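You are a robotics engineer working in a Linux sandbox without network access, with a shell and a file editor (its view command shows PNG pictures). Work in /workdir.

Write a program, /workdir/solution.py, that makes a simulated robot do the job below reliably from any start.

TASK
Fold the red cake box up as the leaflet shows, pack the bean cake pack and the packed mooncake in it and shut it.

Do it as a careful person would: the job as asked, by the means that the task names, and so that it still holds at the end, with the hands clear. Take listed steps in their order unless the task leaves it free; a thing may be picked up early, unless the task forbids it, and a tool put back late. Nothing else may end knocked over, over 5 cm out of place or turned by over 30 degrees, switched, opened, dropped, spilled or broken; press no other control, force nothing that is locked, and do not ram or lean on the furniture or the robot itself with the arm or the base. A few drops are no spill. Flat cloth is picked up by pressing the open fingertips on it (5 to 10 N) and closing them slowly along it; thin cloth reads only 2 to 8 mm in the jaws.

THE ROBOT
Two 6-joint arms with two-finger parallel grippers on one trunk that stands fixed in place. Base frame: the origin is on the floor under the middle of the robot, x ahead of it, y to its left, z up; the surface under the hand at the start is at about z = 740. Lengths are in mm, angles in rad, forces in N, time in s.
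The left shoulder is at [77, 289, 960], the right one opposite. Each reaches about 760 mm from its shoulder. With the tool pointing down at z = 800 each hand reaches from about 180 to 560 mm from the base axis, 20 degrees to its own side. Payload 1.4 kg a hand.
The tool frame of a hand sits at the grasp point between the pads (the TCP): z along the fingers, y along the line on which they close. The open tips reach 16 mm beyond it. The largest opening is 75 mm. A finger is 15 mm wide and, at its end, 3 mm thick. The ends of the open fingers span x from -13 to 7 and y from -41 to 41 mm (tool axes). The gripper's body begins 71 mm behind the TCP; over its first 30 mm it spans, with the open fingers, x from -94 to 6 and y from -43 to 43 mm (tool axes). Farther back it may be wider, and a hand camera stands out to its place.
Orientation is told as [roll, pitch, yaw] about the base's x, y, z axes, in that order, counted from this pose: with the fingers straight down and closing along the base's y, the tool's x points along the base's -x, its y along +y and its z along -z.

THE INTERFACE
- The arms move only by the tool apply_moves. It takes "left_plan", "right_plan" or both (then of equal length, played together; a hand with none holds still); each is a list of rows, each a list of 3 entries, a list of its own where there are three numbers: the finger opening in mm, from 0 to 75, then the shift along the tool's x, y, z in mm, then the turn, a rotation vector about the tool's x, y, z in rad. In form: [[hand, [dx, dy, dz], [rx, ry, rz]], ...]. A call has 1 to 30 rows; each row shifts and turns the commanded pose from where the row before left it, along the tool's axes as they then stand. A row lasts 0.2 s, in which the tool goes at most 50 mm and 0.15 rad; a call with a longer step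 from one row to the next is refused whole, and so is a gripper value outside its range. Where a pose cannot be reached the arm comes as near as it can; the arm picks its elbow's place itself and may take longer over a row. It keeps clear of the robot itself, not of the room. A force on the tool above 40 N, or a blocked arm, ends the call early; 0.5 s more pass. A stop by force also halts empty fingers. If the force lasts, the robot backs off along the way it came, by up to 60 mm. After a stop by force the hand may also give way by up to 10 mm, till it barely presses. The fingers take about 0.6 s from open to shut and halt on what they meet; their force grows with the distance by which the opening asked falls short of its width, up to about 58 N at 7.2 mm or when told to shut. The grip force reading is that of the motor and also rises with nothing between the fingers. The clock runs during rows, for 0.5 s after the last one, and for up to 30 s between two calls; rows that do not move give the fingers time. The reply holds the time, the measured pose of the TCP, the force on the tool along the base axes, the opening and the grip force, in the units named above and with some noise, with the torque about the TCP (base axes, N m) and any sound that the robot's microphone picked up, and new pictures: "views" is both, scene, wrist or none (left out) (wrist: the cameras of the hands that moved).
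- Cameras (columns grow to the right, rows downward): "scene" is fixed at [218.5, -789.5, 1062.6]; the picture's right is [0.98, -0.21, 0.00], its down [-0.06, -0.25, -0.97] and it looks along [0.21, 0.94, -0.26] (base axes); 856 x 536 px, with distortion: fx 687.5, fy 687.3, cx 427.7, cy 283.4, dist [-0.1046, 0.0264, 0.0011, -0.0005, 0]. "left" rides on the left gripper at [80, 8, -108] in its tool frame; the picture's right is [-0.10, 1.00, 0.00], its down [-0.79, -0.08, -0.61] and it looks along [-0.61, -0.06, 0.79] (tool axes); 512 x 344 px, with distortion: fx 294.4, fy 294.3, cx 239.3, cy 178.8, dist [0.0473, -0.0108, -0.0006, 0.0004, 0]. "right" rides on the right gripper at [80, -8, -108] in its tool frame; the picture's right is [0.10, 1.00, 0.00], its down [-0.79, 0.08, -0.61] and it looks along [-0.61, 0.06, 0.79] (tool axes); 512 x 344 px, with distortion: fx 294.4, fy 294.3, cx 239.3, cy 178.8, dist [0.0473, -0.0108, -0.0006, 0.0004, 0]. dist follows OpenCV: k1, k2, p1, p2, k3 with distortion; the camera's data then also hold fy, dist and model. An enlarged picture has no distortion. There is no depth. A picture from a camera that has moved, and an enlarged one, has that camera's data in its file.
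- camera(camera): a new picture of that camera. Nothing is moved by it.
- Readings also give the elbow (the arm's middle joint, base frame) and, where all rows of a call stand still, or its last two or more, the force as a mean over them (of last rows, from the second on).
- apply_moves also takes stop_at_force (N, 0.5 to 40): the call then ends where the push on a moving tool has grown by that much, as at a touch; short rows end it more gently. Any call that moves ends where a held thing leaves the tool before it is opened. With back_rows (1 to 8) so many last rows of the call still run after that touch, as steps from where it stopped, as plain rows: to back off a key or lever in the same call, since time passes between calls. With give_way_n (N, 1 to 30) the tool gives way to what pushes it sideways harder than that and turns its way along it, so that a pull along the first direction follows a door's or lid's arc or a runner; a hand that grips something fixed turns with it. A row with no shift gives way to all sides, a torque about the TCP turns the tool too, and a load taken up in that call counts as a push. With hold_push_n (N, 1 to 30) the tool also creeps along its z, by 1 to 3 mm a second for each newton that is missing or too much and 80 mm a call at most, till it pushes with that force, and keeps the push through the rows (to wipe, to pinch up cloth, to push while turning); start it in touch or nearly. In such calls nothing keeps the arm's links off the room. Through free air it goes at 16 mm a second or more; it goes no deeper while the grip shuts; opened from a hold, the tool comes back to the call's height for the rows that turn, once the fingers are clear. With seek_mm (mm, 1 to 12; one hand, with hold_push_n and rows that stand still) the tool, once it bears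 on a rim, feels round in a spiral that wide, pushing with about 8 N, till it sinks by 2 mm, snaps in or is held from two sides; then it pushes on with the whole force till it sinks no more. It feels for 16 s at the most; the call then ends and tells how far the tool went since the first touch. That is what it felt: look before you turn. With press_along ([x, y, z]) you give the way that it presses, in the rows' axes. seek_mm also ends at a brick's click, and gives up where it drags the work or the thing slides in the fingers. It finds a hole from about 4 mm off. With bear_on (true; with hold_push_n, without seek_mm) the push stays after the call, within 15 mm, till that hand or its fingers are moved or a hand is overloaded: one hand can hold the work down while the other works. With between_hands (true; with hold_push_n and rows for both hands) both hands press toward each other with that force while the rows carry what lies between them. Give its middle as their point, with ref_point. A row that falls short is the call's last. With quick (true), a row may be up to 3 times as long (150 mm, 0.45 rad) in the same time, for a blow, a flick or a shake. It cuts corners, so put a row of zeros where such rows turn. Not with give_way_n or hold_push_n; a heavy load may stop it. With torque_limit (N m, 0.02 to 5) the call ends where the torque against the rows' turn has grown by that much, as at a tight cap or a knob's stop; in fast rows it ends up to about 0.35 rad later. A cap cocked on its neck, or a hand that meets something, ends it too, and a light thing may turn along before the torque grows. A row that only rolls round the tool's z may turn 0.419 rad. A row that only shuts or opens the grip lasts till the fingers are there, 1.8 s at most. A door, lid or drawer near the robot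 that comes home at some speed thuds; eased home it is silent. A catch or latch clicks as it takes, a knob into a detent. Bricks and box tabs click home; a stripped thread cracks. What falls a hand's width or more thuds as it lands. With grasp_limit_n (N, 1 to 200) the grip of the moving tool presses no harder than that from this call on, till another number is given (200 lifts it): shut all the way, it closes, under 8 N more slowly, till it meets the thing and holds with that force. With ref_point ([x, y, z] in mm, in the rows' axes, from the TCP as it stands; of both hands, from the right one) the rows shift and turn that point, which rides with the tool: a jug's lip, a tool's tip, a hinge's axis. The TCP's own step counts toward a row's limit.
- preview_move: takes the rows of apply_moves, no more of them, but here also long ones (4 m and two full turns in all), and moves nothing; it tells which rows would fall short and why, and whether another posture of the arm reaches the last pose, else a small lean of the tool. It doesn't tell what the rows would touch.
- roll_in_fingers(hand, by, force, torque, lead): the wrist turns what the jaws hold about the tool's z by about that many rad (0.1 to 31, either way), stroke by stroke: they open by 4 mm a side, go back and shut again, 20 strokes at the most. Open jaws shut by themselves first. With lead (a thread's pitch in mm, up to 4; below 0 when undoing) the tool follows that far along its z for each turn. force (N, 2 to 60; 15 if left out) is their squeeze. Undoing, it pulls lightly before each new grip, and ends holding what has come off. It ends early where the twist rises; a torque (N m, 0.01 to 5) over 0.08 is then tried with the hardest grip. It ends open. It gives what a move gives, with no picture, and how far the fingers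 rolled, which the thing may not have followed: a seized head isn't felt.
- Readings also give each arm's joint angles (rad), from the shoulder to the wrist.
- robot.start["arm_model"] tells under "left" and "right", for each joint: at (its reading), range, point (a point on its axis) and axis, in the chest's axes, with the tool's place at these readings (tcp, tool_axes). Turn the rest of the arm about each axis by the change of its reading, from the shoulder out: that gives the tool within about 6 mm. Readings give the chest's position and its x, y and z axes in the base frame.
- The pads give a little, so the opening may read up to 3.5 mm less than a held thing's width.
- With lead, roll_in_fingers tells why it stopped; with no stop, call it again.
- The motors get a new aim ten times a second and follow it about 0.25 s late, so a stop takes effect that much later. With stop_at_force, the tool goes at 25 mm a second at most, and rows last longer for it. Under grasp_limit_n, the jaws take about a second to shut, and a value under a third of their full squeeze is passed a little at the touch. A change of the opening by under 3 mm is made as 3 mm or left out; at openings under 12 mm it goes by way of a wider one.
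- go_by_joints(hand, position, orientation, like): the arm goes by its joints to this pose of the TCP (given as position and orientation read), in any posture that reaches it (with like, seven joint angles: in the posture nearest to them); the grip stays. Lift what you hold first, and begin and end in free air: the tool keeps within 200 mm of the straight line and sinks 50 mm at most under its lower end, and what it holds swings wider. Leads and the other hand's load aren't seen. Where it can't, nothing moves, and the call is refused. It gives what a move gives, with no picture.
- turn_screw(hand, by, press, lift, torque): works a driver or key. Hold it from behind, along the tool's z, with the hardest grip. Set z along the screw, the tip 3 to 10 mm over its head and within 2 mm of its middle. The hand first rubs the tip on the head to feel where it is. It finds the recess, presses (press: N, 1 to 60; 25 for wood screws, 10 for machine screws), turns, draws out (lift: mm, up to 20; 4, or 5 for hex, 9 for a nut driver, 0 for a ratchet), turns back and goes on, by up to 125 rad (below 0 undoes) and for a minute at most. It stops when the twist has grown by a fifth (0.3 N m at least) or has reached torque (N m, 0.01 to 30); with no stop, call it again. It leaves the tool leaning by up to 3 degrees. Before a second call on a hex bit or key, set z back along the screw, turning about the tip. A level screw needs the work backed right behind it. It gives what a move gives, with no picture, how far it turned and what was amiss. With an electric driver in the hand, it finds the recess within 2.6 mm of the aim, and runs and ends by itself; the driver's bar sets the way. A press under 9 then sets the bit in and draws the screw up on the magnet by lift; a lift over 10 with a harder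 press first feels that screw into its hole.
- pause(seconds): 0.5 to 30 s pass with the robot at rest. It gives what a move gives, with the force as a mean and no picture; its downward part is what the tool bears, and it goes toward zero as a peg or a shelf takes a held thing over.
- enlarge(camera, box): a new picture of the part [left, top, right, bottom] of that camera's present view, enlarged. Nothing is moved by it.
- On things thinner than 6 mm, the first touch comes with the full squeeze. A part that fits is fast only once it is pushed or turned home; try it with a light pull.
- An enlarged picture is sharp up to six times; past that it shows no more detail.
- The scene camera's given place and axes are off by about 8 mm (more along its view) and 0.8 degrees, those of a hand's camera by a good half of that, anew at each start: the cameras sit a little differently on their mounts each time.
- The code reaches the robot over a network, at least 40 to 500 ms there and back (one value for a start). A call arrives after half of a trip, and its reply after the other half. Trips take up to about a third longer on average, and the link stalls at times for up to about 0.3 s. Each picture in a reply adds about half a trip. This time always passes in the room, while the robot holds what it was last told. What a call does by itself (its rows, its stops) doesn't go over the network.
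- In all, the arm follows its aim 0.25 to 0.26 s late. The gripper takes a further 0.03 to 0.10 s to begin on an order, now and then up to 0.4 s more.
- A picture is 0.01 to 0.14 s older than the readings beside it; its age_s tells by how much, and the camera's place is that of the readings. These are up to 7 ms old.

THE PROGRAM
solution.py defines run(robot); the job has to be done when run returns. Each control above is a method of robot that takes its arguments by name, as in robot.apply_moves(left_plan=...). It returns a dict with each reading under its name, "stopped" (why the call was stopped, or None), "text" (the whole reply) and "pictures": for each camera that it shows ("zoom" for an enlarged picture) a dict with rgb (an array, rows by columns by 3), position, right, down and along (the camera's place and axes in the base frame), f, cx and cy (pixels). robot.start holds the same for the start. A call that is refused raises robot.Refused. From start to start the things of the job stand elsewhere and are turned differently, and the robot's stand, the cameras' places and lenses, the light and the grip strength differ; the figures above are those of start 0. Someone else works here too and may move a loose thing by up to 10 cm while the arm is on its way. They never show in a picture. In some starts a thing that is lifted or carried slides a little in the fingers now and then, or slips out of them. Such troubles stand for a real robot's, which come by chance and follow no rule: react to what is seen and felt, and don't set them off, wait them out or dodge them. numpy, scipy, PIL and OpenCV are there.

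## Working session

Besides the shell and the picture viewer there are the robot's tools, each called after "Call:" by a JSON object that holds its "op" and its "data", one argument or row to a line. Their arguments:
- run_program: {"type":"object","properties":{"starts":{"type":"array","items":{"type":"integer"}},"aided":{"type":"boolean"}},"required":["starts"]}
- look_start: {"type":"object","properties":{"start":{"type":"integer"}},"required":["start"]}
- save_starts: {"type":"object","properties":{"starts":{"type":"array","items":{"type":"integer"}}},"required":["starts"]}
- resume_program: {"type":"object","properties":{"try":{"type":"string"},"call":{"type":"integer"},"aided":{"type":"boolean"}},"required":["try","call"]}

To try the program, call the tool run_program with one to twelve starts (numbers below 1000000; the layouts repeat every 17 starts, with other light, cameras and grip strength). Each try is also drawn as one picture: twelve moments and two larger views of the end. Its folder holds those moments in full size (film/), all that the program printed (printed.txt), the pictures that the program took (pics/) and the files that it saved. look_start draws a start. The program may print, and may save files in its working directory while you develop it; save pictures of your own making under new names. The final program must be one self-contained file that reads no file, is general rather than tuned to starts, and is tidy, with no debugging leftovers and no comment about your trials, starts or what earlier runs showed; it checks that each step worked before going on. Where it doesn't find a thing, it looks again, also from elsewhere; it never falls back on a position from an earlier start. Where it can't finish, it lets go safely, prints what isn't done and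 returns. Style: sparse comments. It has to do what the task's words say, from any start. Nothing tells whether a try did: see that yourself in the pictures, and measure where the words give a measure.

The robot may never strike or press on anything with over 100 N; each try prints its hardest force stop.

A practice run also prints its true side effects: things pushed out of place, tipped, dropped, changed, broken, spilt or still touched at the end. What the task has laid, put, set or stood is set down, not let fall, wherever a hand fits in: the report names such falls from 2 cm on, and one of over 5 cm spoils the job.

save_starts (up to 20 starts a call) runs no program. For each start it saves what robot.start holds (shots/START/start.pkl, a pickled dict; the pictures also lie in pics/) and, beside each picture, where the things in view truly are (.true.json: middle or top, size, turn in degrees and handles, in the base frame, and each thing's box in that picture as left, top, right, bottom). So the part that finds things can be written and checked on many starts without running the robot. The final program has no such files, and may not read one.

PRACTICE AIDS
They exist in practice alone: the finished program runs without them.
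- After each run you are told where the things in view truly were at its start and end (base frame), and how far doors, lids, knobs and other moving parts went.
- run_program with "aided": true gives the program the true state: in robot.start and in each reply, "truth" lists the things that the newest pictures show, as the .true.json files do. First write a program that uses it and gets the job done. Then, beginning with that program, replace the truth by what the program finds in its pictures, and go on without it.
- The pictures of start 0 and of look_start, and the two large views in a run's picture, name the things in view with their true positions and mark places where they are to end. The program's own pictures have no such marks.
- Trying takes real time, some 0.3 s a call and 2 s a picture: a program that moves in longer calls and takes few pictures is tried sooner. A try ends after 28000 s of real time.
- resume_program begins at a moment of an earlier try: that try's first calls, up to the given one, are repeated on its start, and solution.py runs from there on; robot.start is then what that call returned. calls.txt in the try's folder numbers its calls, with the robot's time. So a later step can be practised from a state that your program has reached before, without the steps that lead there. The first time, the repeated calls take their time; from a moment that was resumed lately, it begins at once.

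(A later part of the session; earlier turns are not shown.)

```bash
cd /workdir && wc -l dev/src/*.py && cat dev/plan.txt && cat dev/build.sh && ls runs | tail -5
```

```text
  225 dev/src/a_geom.py
  439 dev/src/b_see.py
  217 dev/src/c_move.py
  392 dev/src/d_fold.py
  246 dev/src/e_items.py
   95 dev/src/f_shut.py
   30 dev/src/g_run.py
 1644 total
if not hasattr(rig,'places'): prepare(rig);wrap.checkpoint(rig)
if not rig.locked=={1,-1} or rig.holder: fold_up(rig)
fill(rig)
shut_box(rig)
cat /workdir/dev/src/*.py > /workdir/dev/main.py
084_start1
085_start1
086_start1
087_start1
088_start1
```

```bash
cd /workdir && cat dev/src/a_geom.py dev/src/b_see.py
```

```text
"""Folds the cake box, packs the bean cake pack and the mooncake in it and shuts it.

Poses are those of the fingertips in the box's frame: u from front wall to lid, v to the left, z up from the table.
Lengths are in mm, forces in N and, outside the kinematics, angles in degrees.
"""
import copy
import re
from collections import namedtuple
from contextlib import suppress
from typing import NamedTuple

import cv2
import numpy as np
from scipy.optimize import lsq_linear
from scipy.spatial.transform import Rotation

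LEFT, RIGHT = 1, -1
HAND = {LEFT: 'left', RIGHT: 'right'}
TABLE = 740.0
UP = np.array([0, 0, 1.0])
DEG = np.pi / 180
FINGERS_DOWN = np.diag([-1.0, 1, -1])


class Trouble(Exception):
    pass


def frame(rotation=np.eye(3), origin=(0, 0, 0)):
    M = np.eye(4)
    M[:3, :3], M[:3, 3] = rotation, origin
    return M


def inv(M):
    return frame(M[:3, :3].T, -M[:3, :3].T @ M[:3, 3])


def apply(M, points):
    return np.asarray(points, float) @ M[:3, :3].T + M[:3, 3]


def turn(vector):
    return cv2.Rodrigues(np.asarray(vector, float))[0]


def turn_of(R):
    return Rotation.from_matrix(R).as_rotvec()


def cos_sin(angle):
    return np.cos(angle * DEG), np.sin(angle * DEG)


def flat(x, y, yaw, z=TABLE):
    return frame(turn(yaw * DEG * UP), [x, y, z])


def xy_yaw(M):
    return np.array([M[0, 3], M[1, 3], np.arctan2(M[1, 0], M[0, 0]) / DEG])


def pose(u, v, z, yaw=0, pitch=0, roll=0):
    return frame(Rotation.from_euler('xyz', [roll, pitch, yaw], degrees=True).as_matrix() @ FINGERS_DOWN, [u, v, z])


def sided(s, u, v, z, yaw=0, pitch=0, roll=0):
    """A pose of the left hand, mirrored for the right one."""
    return pose(u, s * v, z, s * yaw, pitch, s * roll)


def rolled(s, place, roll, pitch):
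    """The pads stay parallel to the box's sides while the wrist leans outward."""
    return frame(turn([-s * roll * DEG, 0, 0]), place) @ pose(0, 0, 0, 0, pitch)


def leaning(s, u, v, z, lean=30, yaw=-90):
    return sided(s, u, v, z, yaw, -lean)


def shift(M, u=0, v=0, z=0):
    return frame(origin=[u, v, z]) @ M


def between(A, B, t):
    return frame(A[:3, :3] @ turn(t * turn_of(A[:3, :3].T @ B[:3, :3])), A[:3, 3] + t * (B[:3, 3] - A[:3, 3]))


def lookup(x, xs, rows):
    return [np.interp(x, xs, column) for column in np.array(rows, float).T]


def hinges(points, axes):
    """Twists (velocity at the origin, spin) of turns about these axes, as columns."""
    axes = np.atleast_2d(axes)
    return np.vstack([np.cross(points, axes).T, axes.T])


def slides(axes):
    return np.vstack([np.transpose(axes), np.zeros((3, len(axes)))])


# ---------------------------------------------------------------- the arms

JOINTS = [0, 1, 3, 4, 5, 6]
TIP = frame(origin=[-1, 0, 16])
STIFFNESS = np.array([80, 80, 80, 10, 10, 10.0])
LAG_UP = np.array([5, 10, 8, 7, 8, 6]) * 1e-3
LAG_DOWN = np.array([5, 16, 6, 10, 7, 7]) * 1e-3


class Arm:
    def __init__(self, start, s):
        model = start['arm_model'][HAND[s]]
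        chest = frame(np.array(start['chest axes']).T, start['chest position'])
        self.zero = np.array(model['at'])[JOINTS]
        self.range = np.array(model['range'])[JOINTS]
        self.points = apply(chest, model['point'])[JOINTS]
        axes = np.array(model['axis'])[JOINTS] @ chest[:3, :3].T
        self.axes = axes / np.linalg.norm(axes, axis=1)[:, None]
        self.home = chest @ frame(Rotation.from_matrix(np.array(model['tool_axes']).T).as_matrix(), model['tcp'])

    def chain(self, q):
        """The tool's pose, and each joint's point and axis."""
        R, p, points, axes = np.eye(3), np.zeros(3), [], []
        for point, axis, angle in zip(self.points, self.axes, q - self.zero):
            points.append(R @ point + p)
            axes.append(R @ axis)
            R = R @ turn(axis * angle)
            p = points[-1] - R @ point
        return frame(R, p) @ self.home, np.array(points), np.array(axes)

    def tool(self, q):
        return self.chain(q)[0]

    def jacobian(self, q, at=TIP):
        M, points, axes = self.chain(q)
        M = M @ at
        return M, hinges(points - M[:3, 3], axes)

    def give(self, q, force):
        """How far the joints' aims must lead for the fingertips to push with this force."""
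        return self.jacobian(q)[1][:3].T @ force / 1000 / STIFFNESS

    def solve(self, goal, q, force):
        """Joints that bring the fingertips to the goal; the orientation yields at the joints' limits."""
        give = self.give(q, force)
        low = self.range[:, 0] + 0.05 - np.minimum(give, 0) + [0, 0, 0.45, 0, 0, 0]
        high = self.range[:, 1] - 0.05 - np.maximum(give, 0)
        q = np.clip(q, low, high)
        for _ in range(40):
            M, J = self.jacobian(q)
            J[3:] *= 30
            error = np.r_[goal[:3, 3] - M[:3, 3], 30 * turn_of(goal[:3, :3] @ M[:3, :3].T)]
            step = np.linalg.solve(J.T @ J + np.eye(6), J.T @ error)
            if (q + step < low).any() or (q + step > high).any():
                step = lsq_linear(np.vstack([J, np.eye(6)]), np.r_[error, np.zeros(6)], (low - q, high - q), method='bvls').x
            size = np.abs(step).max()
            q = q + step * 0.3 / max(size, 0.3)
            if size < 2e-5:
                break
        return q, np.linalg.norm(error[:3]), np.linalg.norm(error[3:]) / 30 / DEG


# ---------------------------------------------------------------- the box

def rectangle(u0, u1, v0, v1):
    return [(u0, v0), (u1, v0), (u1, v1), (u0, v1)]


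class Panel:
    """A convex piece of the blank, creased along a line through `at`, across the direction `out`."""

    def __init__(self, parent, at, out, corners):
        self.parent, self.at, self.axis = parent, np.array([*at, 0.0]), np.array([out[1], -out[0], 0.0])
        p = np.array(corners, float)
        e = np.roll(p, -1, 0) - p
        self.corners = p if np.sum(p[:, 0] * e[:, 1] - p[:, 1] * e[:, 0]) > 0 else p[::-1]
        self.edges = np.roll(self.corners, -1, 0) - self.corners
        self.normals = self.edges[:, ::-1] * [1, -1] / np.linalg.norm(self.edges, axis=1)[:, None]

    def beyond(self, points):
        return (points @ self.normals.T - (self.normals * self.corners).sum(1)).max(1)


def cut_blank():
    ear = np.array([(64.5, 85), (127, 85), (124.5, 115), (111, 140), (67.5, 140), (64.5, 137)])
    wing = np.array([(131, 77), (242.5, 77), (218.2, 133.4), (180, 133.4), (165, 124), (150, 112), (138, 98), (132, 86)])
    tuck = [(249.5, 72), (290, 72), (299.5, 68.7), (306.7, 61.7), (309.5, 52)]
    inner = np.array([(-58.5, 163.1), (58.5, 163.1), (55.5, 227.5), (-55.5, 227.5)])
    panels = {
        'base': Panel(None, (0, 0), (1, 0), rectangle(-61.5, 61.5, -88.2, 88.2)),
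        'front': Panel('base', (-61.5, 0), (-1, 0), rectangle(-129.3, -61.5, -85, 85)),
        'back': Panel('base', (61.5, 0), (1, 0), rectangle(61.5, 129.6, -85, 85)),
        'lid': Panel('back', (129.6, 0), (1, 0), rectangle(129.6, 249.5, -77, 77)),
        'tuck': Panel('lid', (249.5, 0), (1, 0), tuck + [(u, -v) for u, v in tuck[::-1]]),
    }
    for s, side in HAND.items():
        for name, parent, v, corners in (
                (' front ear', 'front', 85, ear * [-1, 1]), (' back ear', 'back', 85, ear), (' wing', 'lid', 77, wing),
                (' outer', 'base', 88.2, rectangle(-62.7, 62.7, 88.2, 156.3)),
                (' top', side + ' outer', 156.3, rectangle(-59, 59, 156.3, 163.1)), (' inner', side + ' top', 163.1, inner)):
            panels[side + name] = Panel(parent, (0, s * v), (0, s), np.array(corners) * [1, s])
    return panels


PANELS = cut_blank()
CREASES = list(PANELS)[1:]


def fold(angles, base=np.eye(4)):
    """For each panel, the map from the flat blank's middle plane to its place."""
    F = {'base': base @ frame(origin=1.5 * UP)}
    for name in CREASES:
        panel = PANELS[name]
        R = turn(panel.axis * angles.get(name, 0) * DEG)
        F[name] = F[panel.parent] @ frame(R, panel.at - R @ panel.at)
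    return F


def spot(angles, name, u, v, w=0):
    """Where a point of the blank, w off its middle plane, stands with the creases at these angles."""
    return apply(fold(angles)[name], [u, v, w])


# ---------------------------------------------------------------- seeing

def rim_samples():
    """Points along the panels' edges: panel, u, v, outward normal, and whether the card is cut there."""
    rows = []
    for k, (name, panel) in enumerate(PANELS.items()):
        joined = [p for n, p in PANELS.items() if p.parent == name or n == panel.parent]
        for corner, edge, normal in zip(panel.corners, panel.edges, panel.normals):
            count = int(np.linalg.norm(edge) / 4)
            for u, v in corner + (np.arange(count)[:, None] + 0.5) / max(count, 1) * edge:
                notch = name == 'front' and abs(v) < 15 and u < -100
                tab = abs(v) > 225 and 19 < abs(u) < 46
                if not notch and not tab:
                    rows.append([k, u, v, *normal, all(p.beyond(np.array([[u, v]]) + normal)[0] > 0 for p in joined)])
    return np.array(rows)


def face_samples():
    grid = np.mgrid[-130:310:16, -232:233:16].reshape(2, -1).T
    return np.array([[k, u, v] for k, panel in enumerate(PANELS.values()) for u, v in grid[panel.beyond(grid) < -4]])


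RIM, FACE = rim_samples(), face_samples()


def placed(F, samples):
    M = np.array(list(F.values()))[samples[:, 0].astype(int)]
    return np.einsum('nij,nj->ni', M[:, :3, :2], samples[:, 1:3]) + M[:, :3, 3]


def borne_by(crease):
    """Which panels move with this crease."""
    moved = {crease}
    for name, panel in PANELS.items():
        if panel.parent in moved:
            moved.add(name)
    return np.array([name in moved for name in PANELS])


def depth(F, eye, rays):
    """How far each ray goes till it meets the box."""
    nearest = np.full(len(rays), np.inf)
    for name, M in F.items():
        o, d = (eye - M[:3, 3]) @ M[:3, :3], rays @ M[:3, :3]
        t = -o[2] / (d[:, 2] + 1e-12)
        hit = (t > 0) & (PANELS[name].beyond(o[:2] + t[:, None] * d[:, :2]) < 0.8)
        nearest[hit] = np.minimum(nearest, t)[hit]
    return nearest


def redness(rgb):
    return (rgb[..., 0] - rgb[..., 1]) / (rgb[..., 0] + rgb[..., 1] + 12)


def is_red(rgb):
    return (redness(rgb) > 0.25) & (rgb[..., 1] - rgb[..., 2] < 0.14 * rgb[..., 0] + 4)


def is_hand(rgb):
    return (rgb.max(-1) < 95) & (redness(rgb) < 0.22) & (rgb[..., 2] - rgb[..., 0] < 0.2 * rgb[..., 2] + 4)


class Shot:
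    """A picture of a hand's camera, with the readings that go with it."""

    def __init__(self, reply, s, arm):
        picture, hand = reply['pictures'][HAND[s]], HAND[s]
        self.s, self.opening = s, reply[hand + '_opening']
        self.rgb = cv2.GaussianBlur(picture['rgb'].astype(np.float32), (0, 0), 0.7)
        self.focal, self.centre = np.array([picture['f'], picture['fy']]), np.array([picture['cx'], picture['cy']])
        self.dist = picture['dist']
        self.q, self.load = joints(reply, s), joint_load(reply, s, arm)

    def project(self, camera, points):
        p = (points - camera[:3, 3]) @ camera[:3, :3]
        x, y = (p[..., k] / np.maximum(p[..., 2], 1e-3) for k in (0, 1))
        r = np.minimum(x * x + y * y, 2)
        k1, k2, p1, p2, k3 = self.dist
        g = 1 + r * (k1 + r * (k2 + r * k3))
        bent = [x * g + 2 * p1 * x * y + p2 * (r + 2 * x * x), y * g + 2 * p2 * x * y + p1 * (r + 2 * y * y)]
        return np.stack(bent, -1) * self.focal + self.centre

    def inside(self, pixels, margin=3):
        return ((pixels > margin) & (pixels < np.array(self.rgb.shape[1::-1]) - 1 - margin)).all(-1)

    def colours(self, pixels):
        p = np.clip(pixels, -9, 9999).astype(np.float32).reshape(len(pixels), -1, 2)
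        rgb = cv2.remap(self.rgb, p[..., 0], p[..., 1], cv2.INTER_LINEAR, borderMode=cv2.BORDER_REPLICATE)
        return rgb.reshape(*pixels.shape[:-1], 3)

    def redmap(self, pixels):
        """1 on red, -1 on anything else, 0 where the picture doesn't tell."""
        rgb = self.colours(pixels)
        return np.where(is_red(rgb), 1, np.where(is_hand(rgb), 0, -1)) * self.inside(pixels)

    def rim(self, camera, F):
        """The edges that should show: the outline of the red, and the brown strips where the card is cut."""
        eye = camera[:3, 3]
        panel = RIM[:, 0].astype(int)
        M = np.array(list(F.values()))[panel]
        face = M[:, :3, 2] * np.sign(((eye - M[:, :3, 3]) * M[:, :3, 2]).sum(1))[:, None]
        middle, out = placed(F, RIM), np.einsum('nij,nj->ni', M[:, :3, :2], RIM[:, 3:5])
        keep = self.inside(self.project(camera, middle), 5) & ((middle - eye) @ camera[:3, 2] > 20)
        panel, face, middle, out, cut = panel[keep], face[keep], middle[keep], out[keep], RIM[keep, 5] > 0
        distance = np.linalg.norm(middle - eye, axis=1)
        ray = (middle - eye) / distance[:, None]
        across = np.cross(ray, np.cross(face, out))
        across *= (np.sign((across * out).sum(1)) / np.linalg.norm(across, axis=1))[:, None]
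        probe = across * np.maximum(3.5 / self.focal[0], 3.5 / distance)[:, None]
        outside, within, here = depth(F, eye, np.vstack([ray + probe, ray - probe, ray])).reshape(3, -1)
        outline = np.isinf(outside) & np.isfinite(within)
        width = -3 * (ray * out).sum(1) * self.focal[0] / distance
        strip = cut & (width > np.where(outline, 2.1, 1.3)) & (here > distance - 2) & (outside > distance - 4)
        keep = outline | strip
        points = (middle + 1.5 * face * ~strip[:, None])[keep]
        pixels = self.project(camera, points)
        along = self.project(camera, points + np.cross(face, out)[keep]) - pixels
        normal = along[:, ::-1] * [1, -1] / np.linalg.norm(along, axis=1)[:, None]
        normal *= np.sign(((self.project(camera, points + across[keep]) - pixels) * normal).sum(1))[:, None]
        return panel[keep], points, pixels, normal, np.where(strip, width, 0)[keep]

    def find(self, pixels, normal, width, reach):
        """Offsets along the normals to the nearest edge of red, or to the nearest cut edge where width is given."""
        pad = 16
        steps = np.arange(-2 * np.ceil(np.max(reach)) - pad, 2 * np.ceil(np.max(reach)) + pad + 1) / 2
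        rgb = self.colours(pixels[:, None] + steps[None, :, None] * normal[:, None])
        red, hand, ratio, level = is_red(rgb), is_hand(rgb), redness(rgb), rgb[..., 0] - rgb[..., 1]
        brown = (rgb[..., 1] - rgb[..., 2]) / (rgb[..., 0] + rgb[..., 1] + 12)
        rows, mid = np.arange(len(pixels))[:, None], np.arange(pad, len(steps) - pad)[None]
        gap = np.clip(np.round(width + 3), 6, pad - 2).astype(int)[:, None]
        strip = width[:, None] > 0

        def strength(at):
            ridge = sum(brown[rows, at + k * (gap // 4)] - brown[rows, at + k * gap] for k in (-1, 1))
            return np.where(strip, ridge, level[rows, at - 1] - level[rows, at + 1])

        before, peak, after = strength(mid - 1), strength(mid), strength(mid + 1)
        ends = (ratio[rows, mid + gap] < 0.15) & ~hand[rows, mid + gap]
< truncated lines 364-369 >
...bs(steps[mid]), 1e9).argmin(1)[:, None]
        offset = steps[best[1] + pad] + 0.25 * (before - after)[best] / ((before - 2 * peak + after)[best] - 1e-9)
        centre = len(steps) // 2
        return offset[:, 0], good.any(1), hand[:, centre - 7] | hand[:, centre + 7]


def joints(reply, s):
    return np.array(reply[HAND[s] + '_joint angles'])[JOINTS]


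def joint_load(reply, s, arm):
    wrench = np.r_[np.array(reply[HAND[s] + '_force']) / 1000, reply[HAND[s] + '_wrist_torque']]
    return -arm.jacobian(joints(reply, s), np.eye(4))[1].T @ wrench


def read_pose(reply, s):
    R = Rotation.from_euler('xyz', reply[HAND[s] + '_orientation']).as_matrix()
    return frame(R @ FINGERS_DOWN, reply[HAND[s] + '_position'])


def fingertip_pixel(brightness, near):
    corner = np.round(near).astype(int) - [40, 36]
    window = brightness[corner[1]:corner[1] + 84, corner[0]:corner[0] + 80]
    window = cv2.resize(window, None, fx=4, fy=4, interpolation=cv2.INTER_CUBIC)
    dark, light = np.percentile(window, [3, 70])
    for _ in range(2):
        labels = cv2.connectedComponents((window < (dark + light) / 2).astype(np.uint8))[1]
        y, x = np.nonzero(labels == np.bincount(labels[-1], minlength=2)[1:].argmax() + 1)
        if len(y) < 200 or y.min() < 20 or y.min() > len(window) - 30:
            raise Trouble('the fingertips do not show in the pictures')
        top, column = y.min(), x[(y >= y.min() + 4) & (y < y.min() + 12)].mean()
        strip = window[:, max(int(column) - 3, 0):int(column) + 4]
        dark, light = np.median(strip[top + 16:top + 28]), np.median(strip[top - 20:top - 8])
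    return corner + np.array([column + 0.5, top]) / 4 - 0.5


# An arm's errors: joint offsets, sag, yield under load, the offsets' local part, its foot and its camera's mount.
ARM_MEAN = np.r_[np.zeros(6), 0, 0.06, 0.02, 0.12, 0.03, 0, np.array([-1.5, -1, -0.7, -4.5, -8, -8]) * 1e-3, np.zeros(18)]
LOCAL_SD = np.array([0.1, 0.1, 0.12, 0.25, 0.25, 0.25]) * DEG
ARM_SD = np.r_[np.full(6, 2 * DEG), np.full(6, 0.05), np.array([1, 0.7, 0.7, 2, 3, 4]) * 1e-3, LOCAL_SD,
               4, 4, 4, np.full(3, 0.6 * DEG), 4, 4, 8, np.full(3, 0.6 * DEG)]
ARM = {LEFT: np.arange(36), RIGHT: np.arange(36, 72)}
BOX = np.arange(72, 78)
PLACE, TILT, HEEL = BOX[[0, 1, 5]], BOX[4], np.array([61.5, 0, 0])
CREASE = {name: 78 + k for k, name in enumerate(CREASES)}


Fit = namedtuple('Fit', 'score share x P guess amiss')


class Belief:
    """A Kalman estimate of the arms' errors, the box's place and the angles of its creases."""

    def __init__(self, start):
        self.arms = {s: Arm(start, s) for s in HAND}
        self.mounts, self.fixed, self.last_q = {}, set(), {s: joints(start, s) for s in HAND}
        for s, hand in HAND.items():
            picture = start['pictures'][hand]
            axes = Rotation.from_matrix(np.array([picture[k] for k in ('right', 'down', 'along')]).T).as_matrix()
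            self.mounts[s] = inv(read_pose(start, s)) @ frame(axes, picture['position'])
        self.x = np.r_[ARM_MEAN, ARM_MEAN, np.zeros(6 + len(CREASES))]
        self.P = np.diag(np.r_[ARM_SD, ARM_SD, 20, 20, 0.2, 0.05, 0.05, 8, np.full(len(CREASES), 0.1)] ** 2)

    def __getitem__(self, crease):
        return self.x[CREASE[crease]]

    def sd(self, crease):
        return np.sqrt(self.P[CREASE[crease], CREASE[crease]])

    @property
    def place(self):
        return self.x[PLACE]

    def reset(self, index, mean, sd):
        self.x[index] = mean
        self.P[index, :] = self.P[:, index] = 0
        self.P[index, index] = np.square(sd)

    def expect(self, creases):
        for name, (mean, sd) in creases.items():
            if name not in self.fixed:
                self.reset(CREASE[name], mean, sd)

    def fix(self, creases):
        self.expect({name: (angle, 0.3) for name, angle in creases.items()})
        self.fixed |= set(creases)

    def doubt(self, degrees, *creases):
        """These creases, if bent, may have given a little."""
        self.expect({name: (self[name], max(degrees, self.sd(name))) for name in creases if abs(self[name]) > 3})

    def loosen(self, mm, tilt):
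        """The box may have moved by about so much, and may be tilted."""
        angles = [k for name, k in CREASE.items() if name not in self.fixed]
        self.P[PLACE, PLACE] += np.square([mm, mm, 0.35 * mm])
        self.P[angles, angles] += (0.25 * tilt) ** 2
        self.reset(BOX[2:5], 0, [1.5 * tilt, tilt, tilt])

    def moved(self, place, mm):
        self.x[PLACE] = place
        self.loosen(mm, 0.3)

    def nearness(self, s, q):
        return np.exp(-np.linalg.norm(q - self.last_q[s]) / 0.8)

    def tool(self, s, q, load=0, x=None):
        """The tool's true pose at these joint readings, and its twists by the arm's errors."""
        offset, sag, give, local, foot = (self.x if x is None else x)[ARM[s][:30]].reshape(5, 6)
        arm = self.arms[s]
        M, points, axes = arm.chain(q)
        lever = (np.cross(apply(M, [-44, 0, -100]) - points, -UP) * axes).sum(1) / 1000
        M, points, axes = arm.chain(q + offset + sag * lever + give * load + local * self.nearness(s, q))
        R, G = turn(foot[3:]), hinges(points, axes)
        twists = np.hstack([G, G * lever, G * load, G, slides(np.eye(3)), hinges(points[0], np.eye(3))])
        return frame(R, foot[:3] + points[0] - R @ points[0]) @ M, twists

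    def camera(self, shot, x=None):
        x = self.x if x is None else x
        M, twists = self.tool(shot.s, shot.q, shot.load, x)
        mount = x[ARM[shot.s][30:]]
        C = M @ self.mounts[shot.s] @ frame(turn(mount[3:]), mount[:3])
        G = np.zeros((6, len(x)))
        G[:, ARM[shot.s]] = np.hstack([twists, slides(C[:3, :3].T), hinges(C[:3, 3], C[:3, :3].T)])
        return C, G

    def panels(self, x=None):
        x = self.x if x is None else x
        u, v, z, roll, pitch, yaw = x[BOX]
        R = turn([roll * DEG, pitch * DEG, 0])
        return fold({name: x[k] for name, k in CREASE.items()}, flat(u, v, yaw, TABLE + z) @ frame(R, HEEL - R @ HEEL))

    def panel_twists(self, F):
        B = F['base']
        G = {'base': np.zeros((6, len(self.x)))}
        G['base'][:, BOX] = np.hstack([slides(np.eye(3)), hinges(apply(B, HEEL), B[:3, :2].T) * DEG, hinges(B[:3, 3], UP) * DEG])
        for name, k in CREASE.items():
            panel = PANELS[name]
            G[name] = G[panel.parent].copy()
            G[name][:, [k]] = hinges(apply(F[name], panel.at), F[name][:3, :3] @ panel.axis) * DEG
        return np.array(list(G.values()))

    def see_fingertips(self, shots):
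        """Where the open fingertips stand in these pictures of one hand tells how its camera sits."""
        shot = shots[0]
        index = ARM[shot.s][30:]
        brightness = np.percentile([s.rgb.max(2) for s in shots], 80, axis=0).astype(np.float32)
        tips = np.array([[6, side * (shot.opening / 2 + 1.5), 16] for side in (-1, 1)])

        def pixels(mount):
            return shot.project(self.mounts[shot.s] @ frame(turn(mount[3:]), mount[:3]), tips).ravel()

        seen = np.concatenate([fingertip_pixel(brightness, near) for near in pixels(np.zeros(6)).reshape(2, 2)])
        x, H = self.x, np.zeros((4, len(self.x)))
        for _ in range(4):
            H[:, index] = np.transpose([pixels(x[index] + step) - pixels(x[index]) for step in np.eye(6) * 1e-3]) * 1e3
            gain = self.P @ H.T @ np.linalg.inv(H @ self.P @ H.T + 0.7 * np.eye(4))
            x = self.x + gain @ (seen - pixels(x[index]) + H @ (x - self.x))
        self.x, self.P = x, self.P - gain @ H @ self.P

    def refine(self, shots, x, reaches):
        """Draws the model's edges onto the pictures' edges, searching less widely each round."""
        prior = np.linalg.inv(self.P)
        for limit in reaches:
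            F = self.panels(x)
            twists, parts = self.panel_twists(F), []
            for shot in shots:
                C, G = self.camera(shot, x)
                panel, points, pixels, normal, width = shot.rim(C, F)
                if len(panel):
                    g = np.stack([((shot.project(C, points + e / 10) - pixels) * normal).sum(1) * 10 for e in np.eye(3)], 1)
                    J = np.einsum('ni,nij->nj', np.c_[g, np.cross(points, g)], twists[panel] - G)
                    reach = np.clip(3 * np.sqrt((J @ self.P * J).sum(1)), min(4, limit), limit)
                    offset, found, _ = shot.find(pixels, normal, width, reach)
                    parts.append(np.c_[offset, reach, 1 + np.linalg.norm(g, axis=1), J][found])
            data = np.vstack(parts + [np.zeros((0, 3 + len(x)))])
            (offset, reach, noise), J, step = data[:, :3].T, data[:, 3:], np.zeros(len(x))
            for _ in range(6):
                weight = (1 + ((offset - J @ step) / (0.35 * reach)) ** 2) ** -2 / np.maximum(noise, reach / 3) ** 2
                information = prior + J.T @ (J * weight[:, None])
                step = np.linalg.solve(information, J.T @ (weight * offset) + prior @ (self.x - x))
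            x = x + step
        return x, information

    def support(self, shots, x):
        """For each panel: how many edge samples the pictures bear out, how many should show, and a score."""
        F, count = self.panels(x), len(PANELS)
        faces, hits, due, amiss = placed(F, FACE), np.zeros(count), np.zeros(count), np.zeros(count)
        for shot in shots:
            C = self.camera(shot, x)[0]
            panel, _, pixels, normal, width = shot.rim(C, F)
            if len(panel):
                offset, found, hidden = shot.find(pixels, normal, width, 4)
                hits += np.bincount(panel, found * np.exp(-offset ** 2 / 12), count)
                due += np.bincount(panel, found | ~hidden, count)
            amiss += np.bincount(FACE[:, 0], shot.redmap(shot.project(C, faces)) < 0, count)
        return hits, due, hits - 0.25 * due - amiss

    def scan_crease(self, shots, x, name):
        k, sd = CREASE[name], self.sd(name)
        low, high = np.clip(self.x[k] + np.array([-2.6, 2.6]) * sd, -45, 93 if name == 'lid' else 180)
        angles = np.arange(low, high, 1.2 if name in ('back', 'lid') else 2.5)
        trials = np.tile(x, (len(angles) + 1, 1))
        trials[1:, k] = angles
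        scores = [self.support(shots, trial)[2].sum() - 0.7 * ((trial[k] - self.x[k]) / sd) ** 2 for trial in trials]
        return trials[np.argmax(scores)]

    def scan_place(self, shots, mm, degrees):
        """The place nearby at which the box covers red and has none around it."""
        F = self.panels()
        faces, halo = placed(F, FACE), placed(F, np.c_[RIM[::2, 0], RIM[::2, 1:3] + 12 * RIM[::2, 3:5]])
        views = []
        for shot in shots:
            C = self.camera(shot)[0]
            clear = halo[np.isinf(depth(F, C[:3, 3], halo - C[:3, 3]))]
            views.append((shot, C, np.vstack([faces[::2], clear]), np.r_[np.ones(len(faces[::2])), -np.ones(len(clear))]))
        here = best = self.place
        while mm > 8:
            grid = np.mgrid[-mm:mm:15j, -mm:mm:15j, 0:0:1j].reshape(3, -1).T + [*best[:2], 0]
            scores = []
            for yaw in best[2] + np.linspace(-degrees, degrees, 13):
                total = 0
                for shot, C, points, sign in views:
                    turned = apply(flat(0, 0, yaw) @ inv(flat(*here)), points)
                    total = total + np.minimum(shot.redmap(shot.project(C, turned + grid[:, None])) * sign, 0.4).sum(1)
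                scores.append((total.max(), *grid[total.argmax(), :2], yaw))
            best, mm, degrees = np.array(max(scores)[1:]), mm / 4, degrees / 4
        return best

    def variant(self):
        other = copy.copy(self)
        other.x, other.P = self.x.copy(), self.P.copy()
        return other

    def guesses(self, search, otherwise):
        """The box as expected, with its creases otherwise, or tipped back onto its lid."""
        guesses = [self]
        if otherwise:
            guesses.append(self.variant())
            guesses[-1].expect(otherwise)
        elif search and 8 < self['back'] < 55:
            guesses.append(self.variant())
            guesses[-1].reset([TILT, CREASE['back']], self['back'], 8)
            guesses[-1].P[TILT, CREASE['back']] = guesses[-1].P[CREASE['back'], TILT] = 55
        return guesses

    def shoved(self, shots, search):
        other = self.variant()
        other.reset(PLACE, self.scan_place(shots, *search), [15, 15, 5])
        return other

    def fit(self, shots):
        unsure = [name for name in CREASES if self.sd(name) > 4]
        x, information = self.refine(shots, self.x, (28, 22, 16, 11, 7, 5, 3, 3))
        for _ in range(2 if unsure else 0):
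            for name in unsure:
                x = self.scan_crease(shots, x, name)
            x, information = self.refine(shots, x, (9, 6, 4, 3, 3))
        hits, due, score = self.support(shots, x)
        amiss = [name for name in CREASES if name not in {*unsure, *self.fixed} and (hits - 0.6 * due) @ borne_by(name) < -5]
        return Fit(score.sum(), hits.sum() / max(due.sum(), 50), x, np.linalg.inv(information), self, amiss)

    def see(self, shots, search=None, otherwise=None):
        """Takes in these pictures, if the model can be made to match them."""
        for shot in shots:
            local, keep = ARM[shot.s][18:24], 0.85 * self.nearness(shot.s, shot.q)
            self.x[local] *= keep
            self.P[local, :] *= keep
            self.P[:, local] *= keep
            self.P[local, local] += (1 - keep ** 2) * LOCAL_SD ** 2
            self.last_q[shot.s] = shot.q
        guesses, fits = self.guesses(search, otherwise), []
        for shoved in (False, True)[:1 + bool(search)]:
            for k, guess in enumerate(guesses):
                if k and otherwise and not shoved or all(fit.share < 0.7 for fit in fits):
                    fits.append((guess.shoved(shots, search) if shoved else guess).fit(shots))
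        best = max(fits, key=lambda fit: fit.score)
        if search and best.amiss:
            guess = best.guess.variant()
            guess.expect({name: (guess[name], 12) for name in best.amiss})
            other = guess.fit(shots)
            best = other if other.score > best.score + 8 else best
        if best.share > 0.5:
            self.x, self.P = best.x, best.P
        return best.share > 0.5

    def find_blank(self, shots):
        """Starts from the largest red patch on the table's plane."""
        grid = np.dstack([*np.mgrid[0:900:8, -700:700:8], np.full((113, 175), TABLE)])
        votes = sum(shot.redmap(shot.project(self.camera(shot)[0], grid)) for shot in shots)
        count, labels, stats, _ = cv2.connectedComponentsWithStats((votes > 0).astype(np.uint8))
        if count < 2:
            return False
        self.x[BOX[:2]] = grid[labels == 1 + stats[1:, cv2.CC_STAT_AREA].argmax()].mean(0)[:2] - [50, 0]
        return self.see(shots, search=(100, 60))
```

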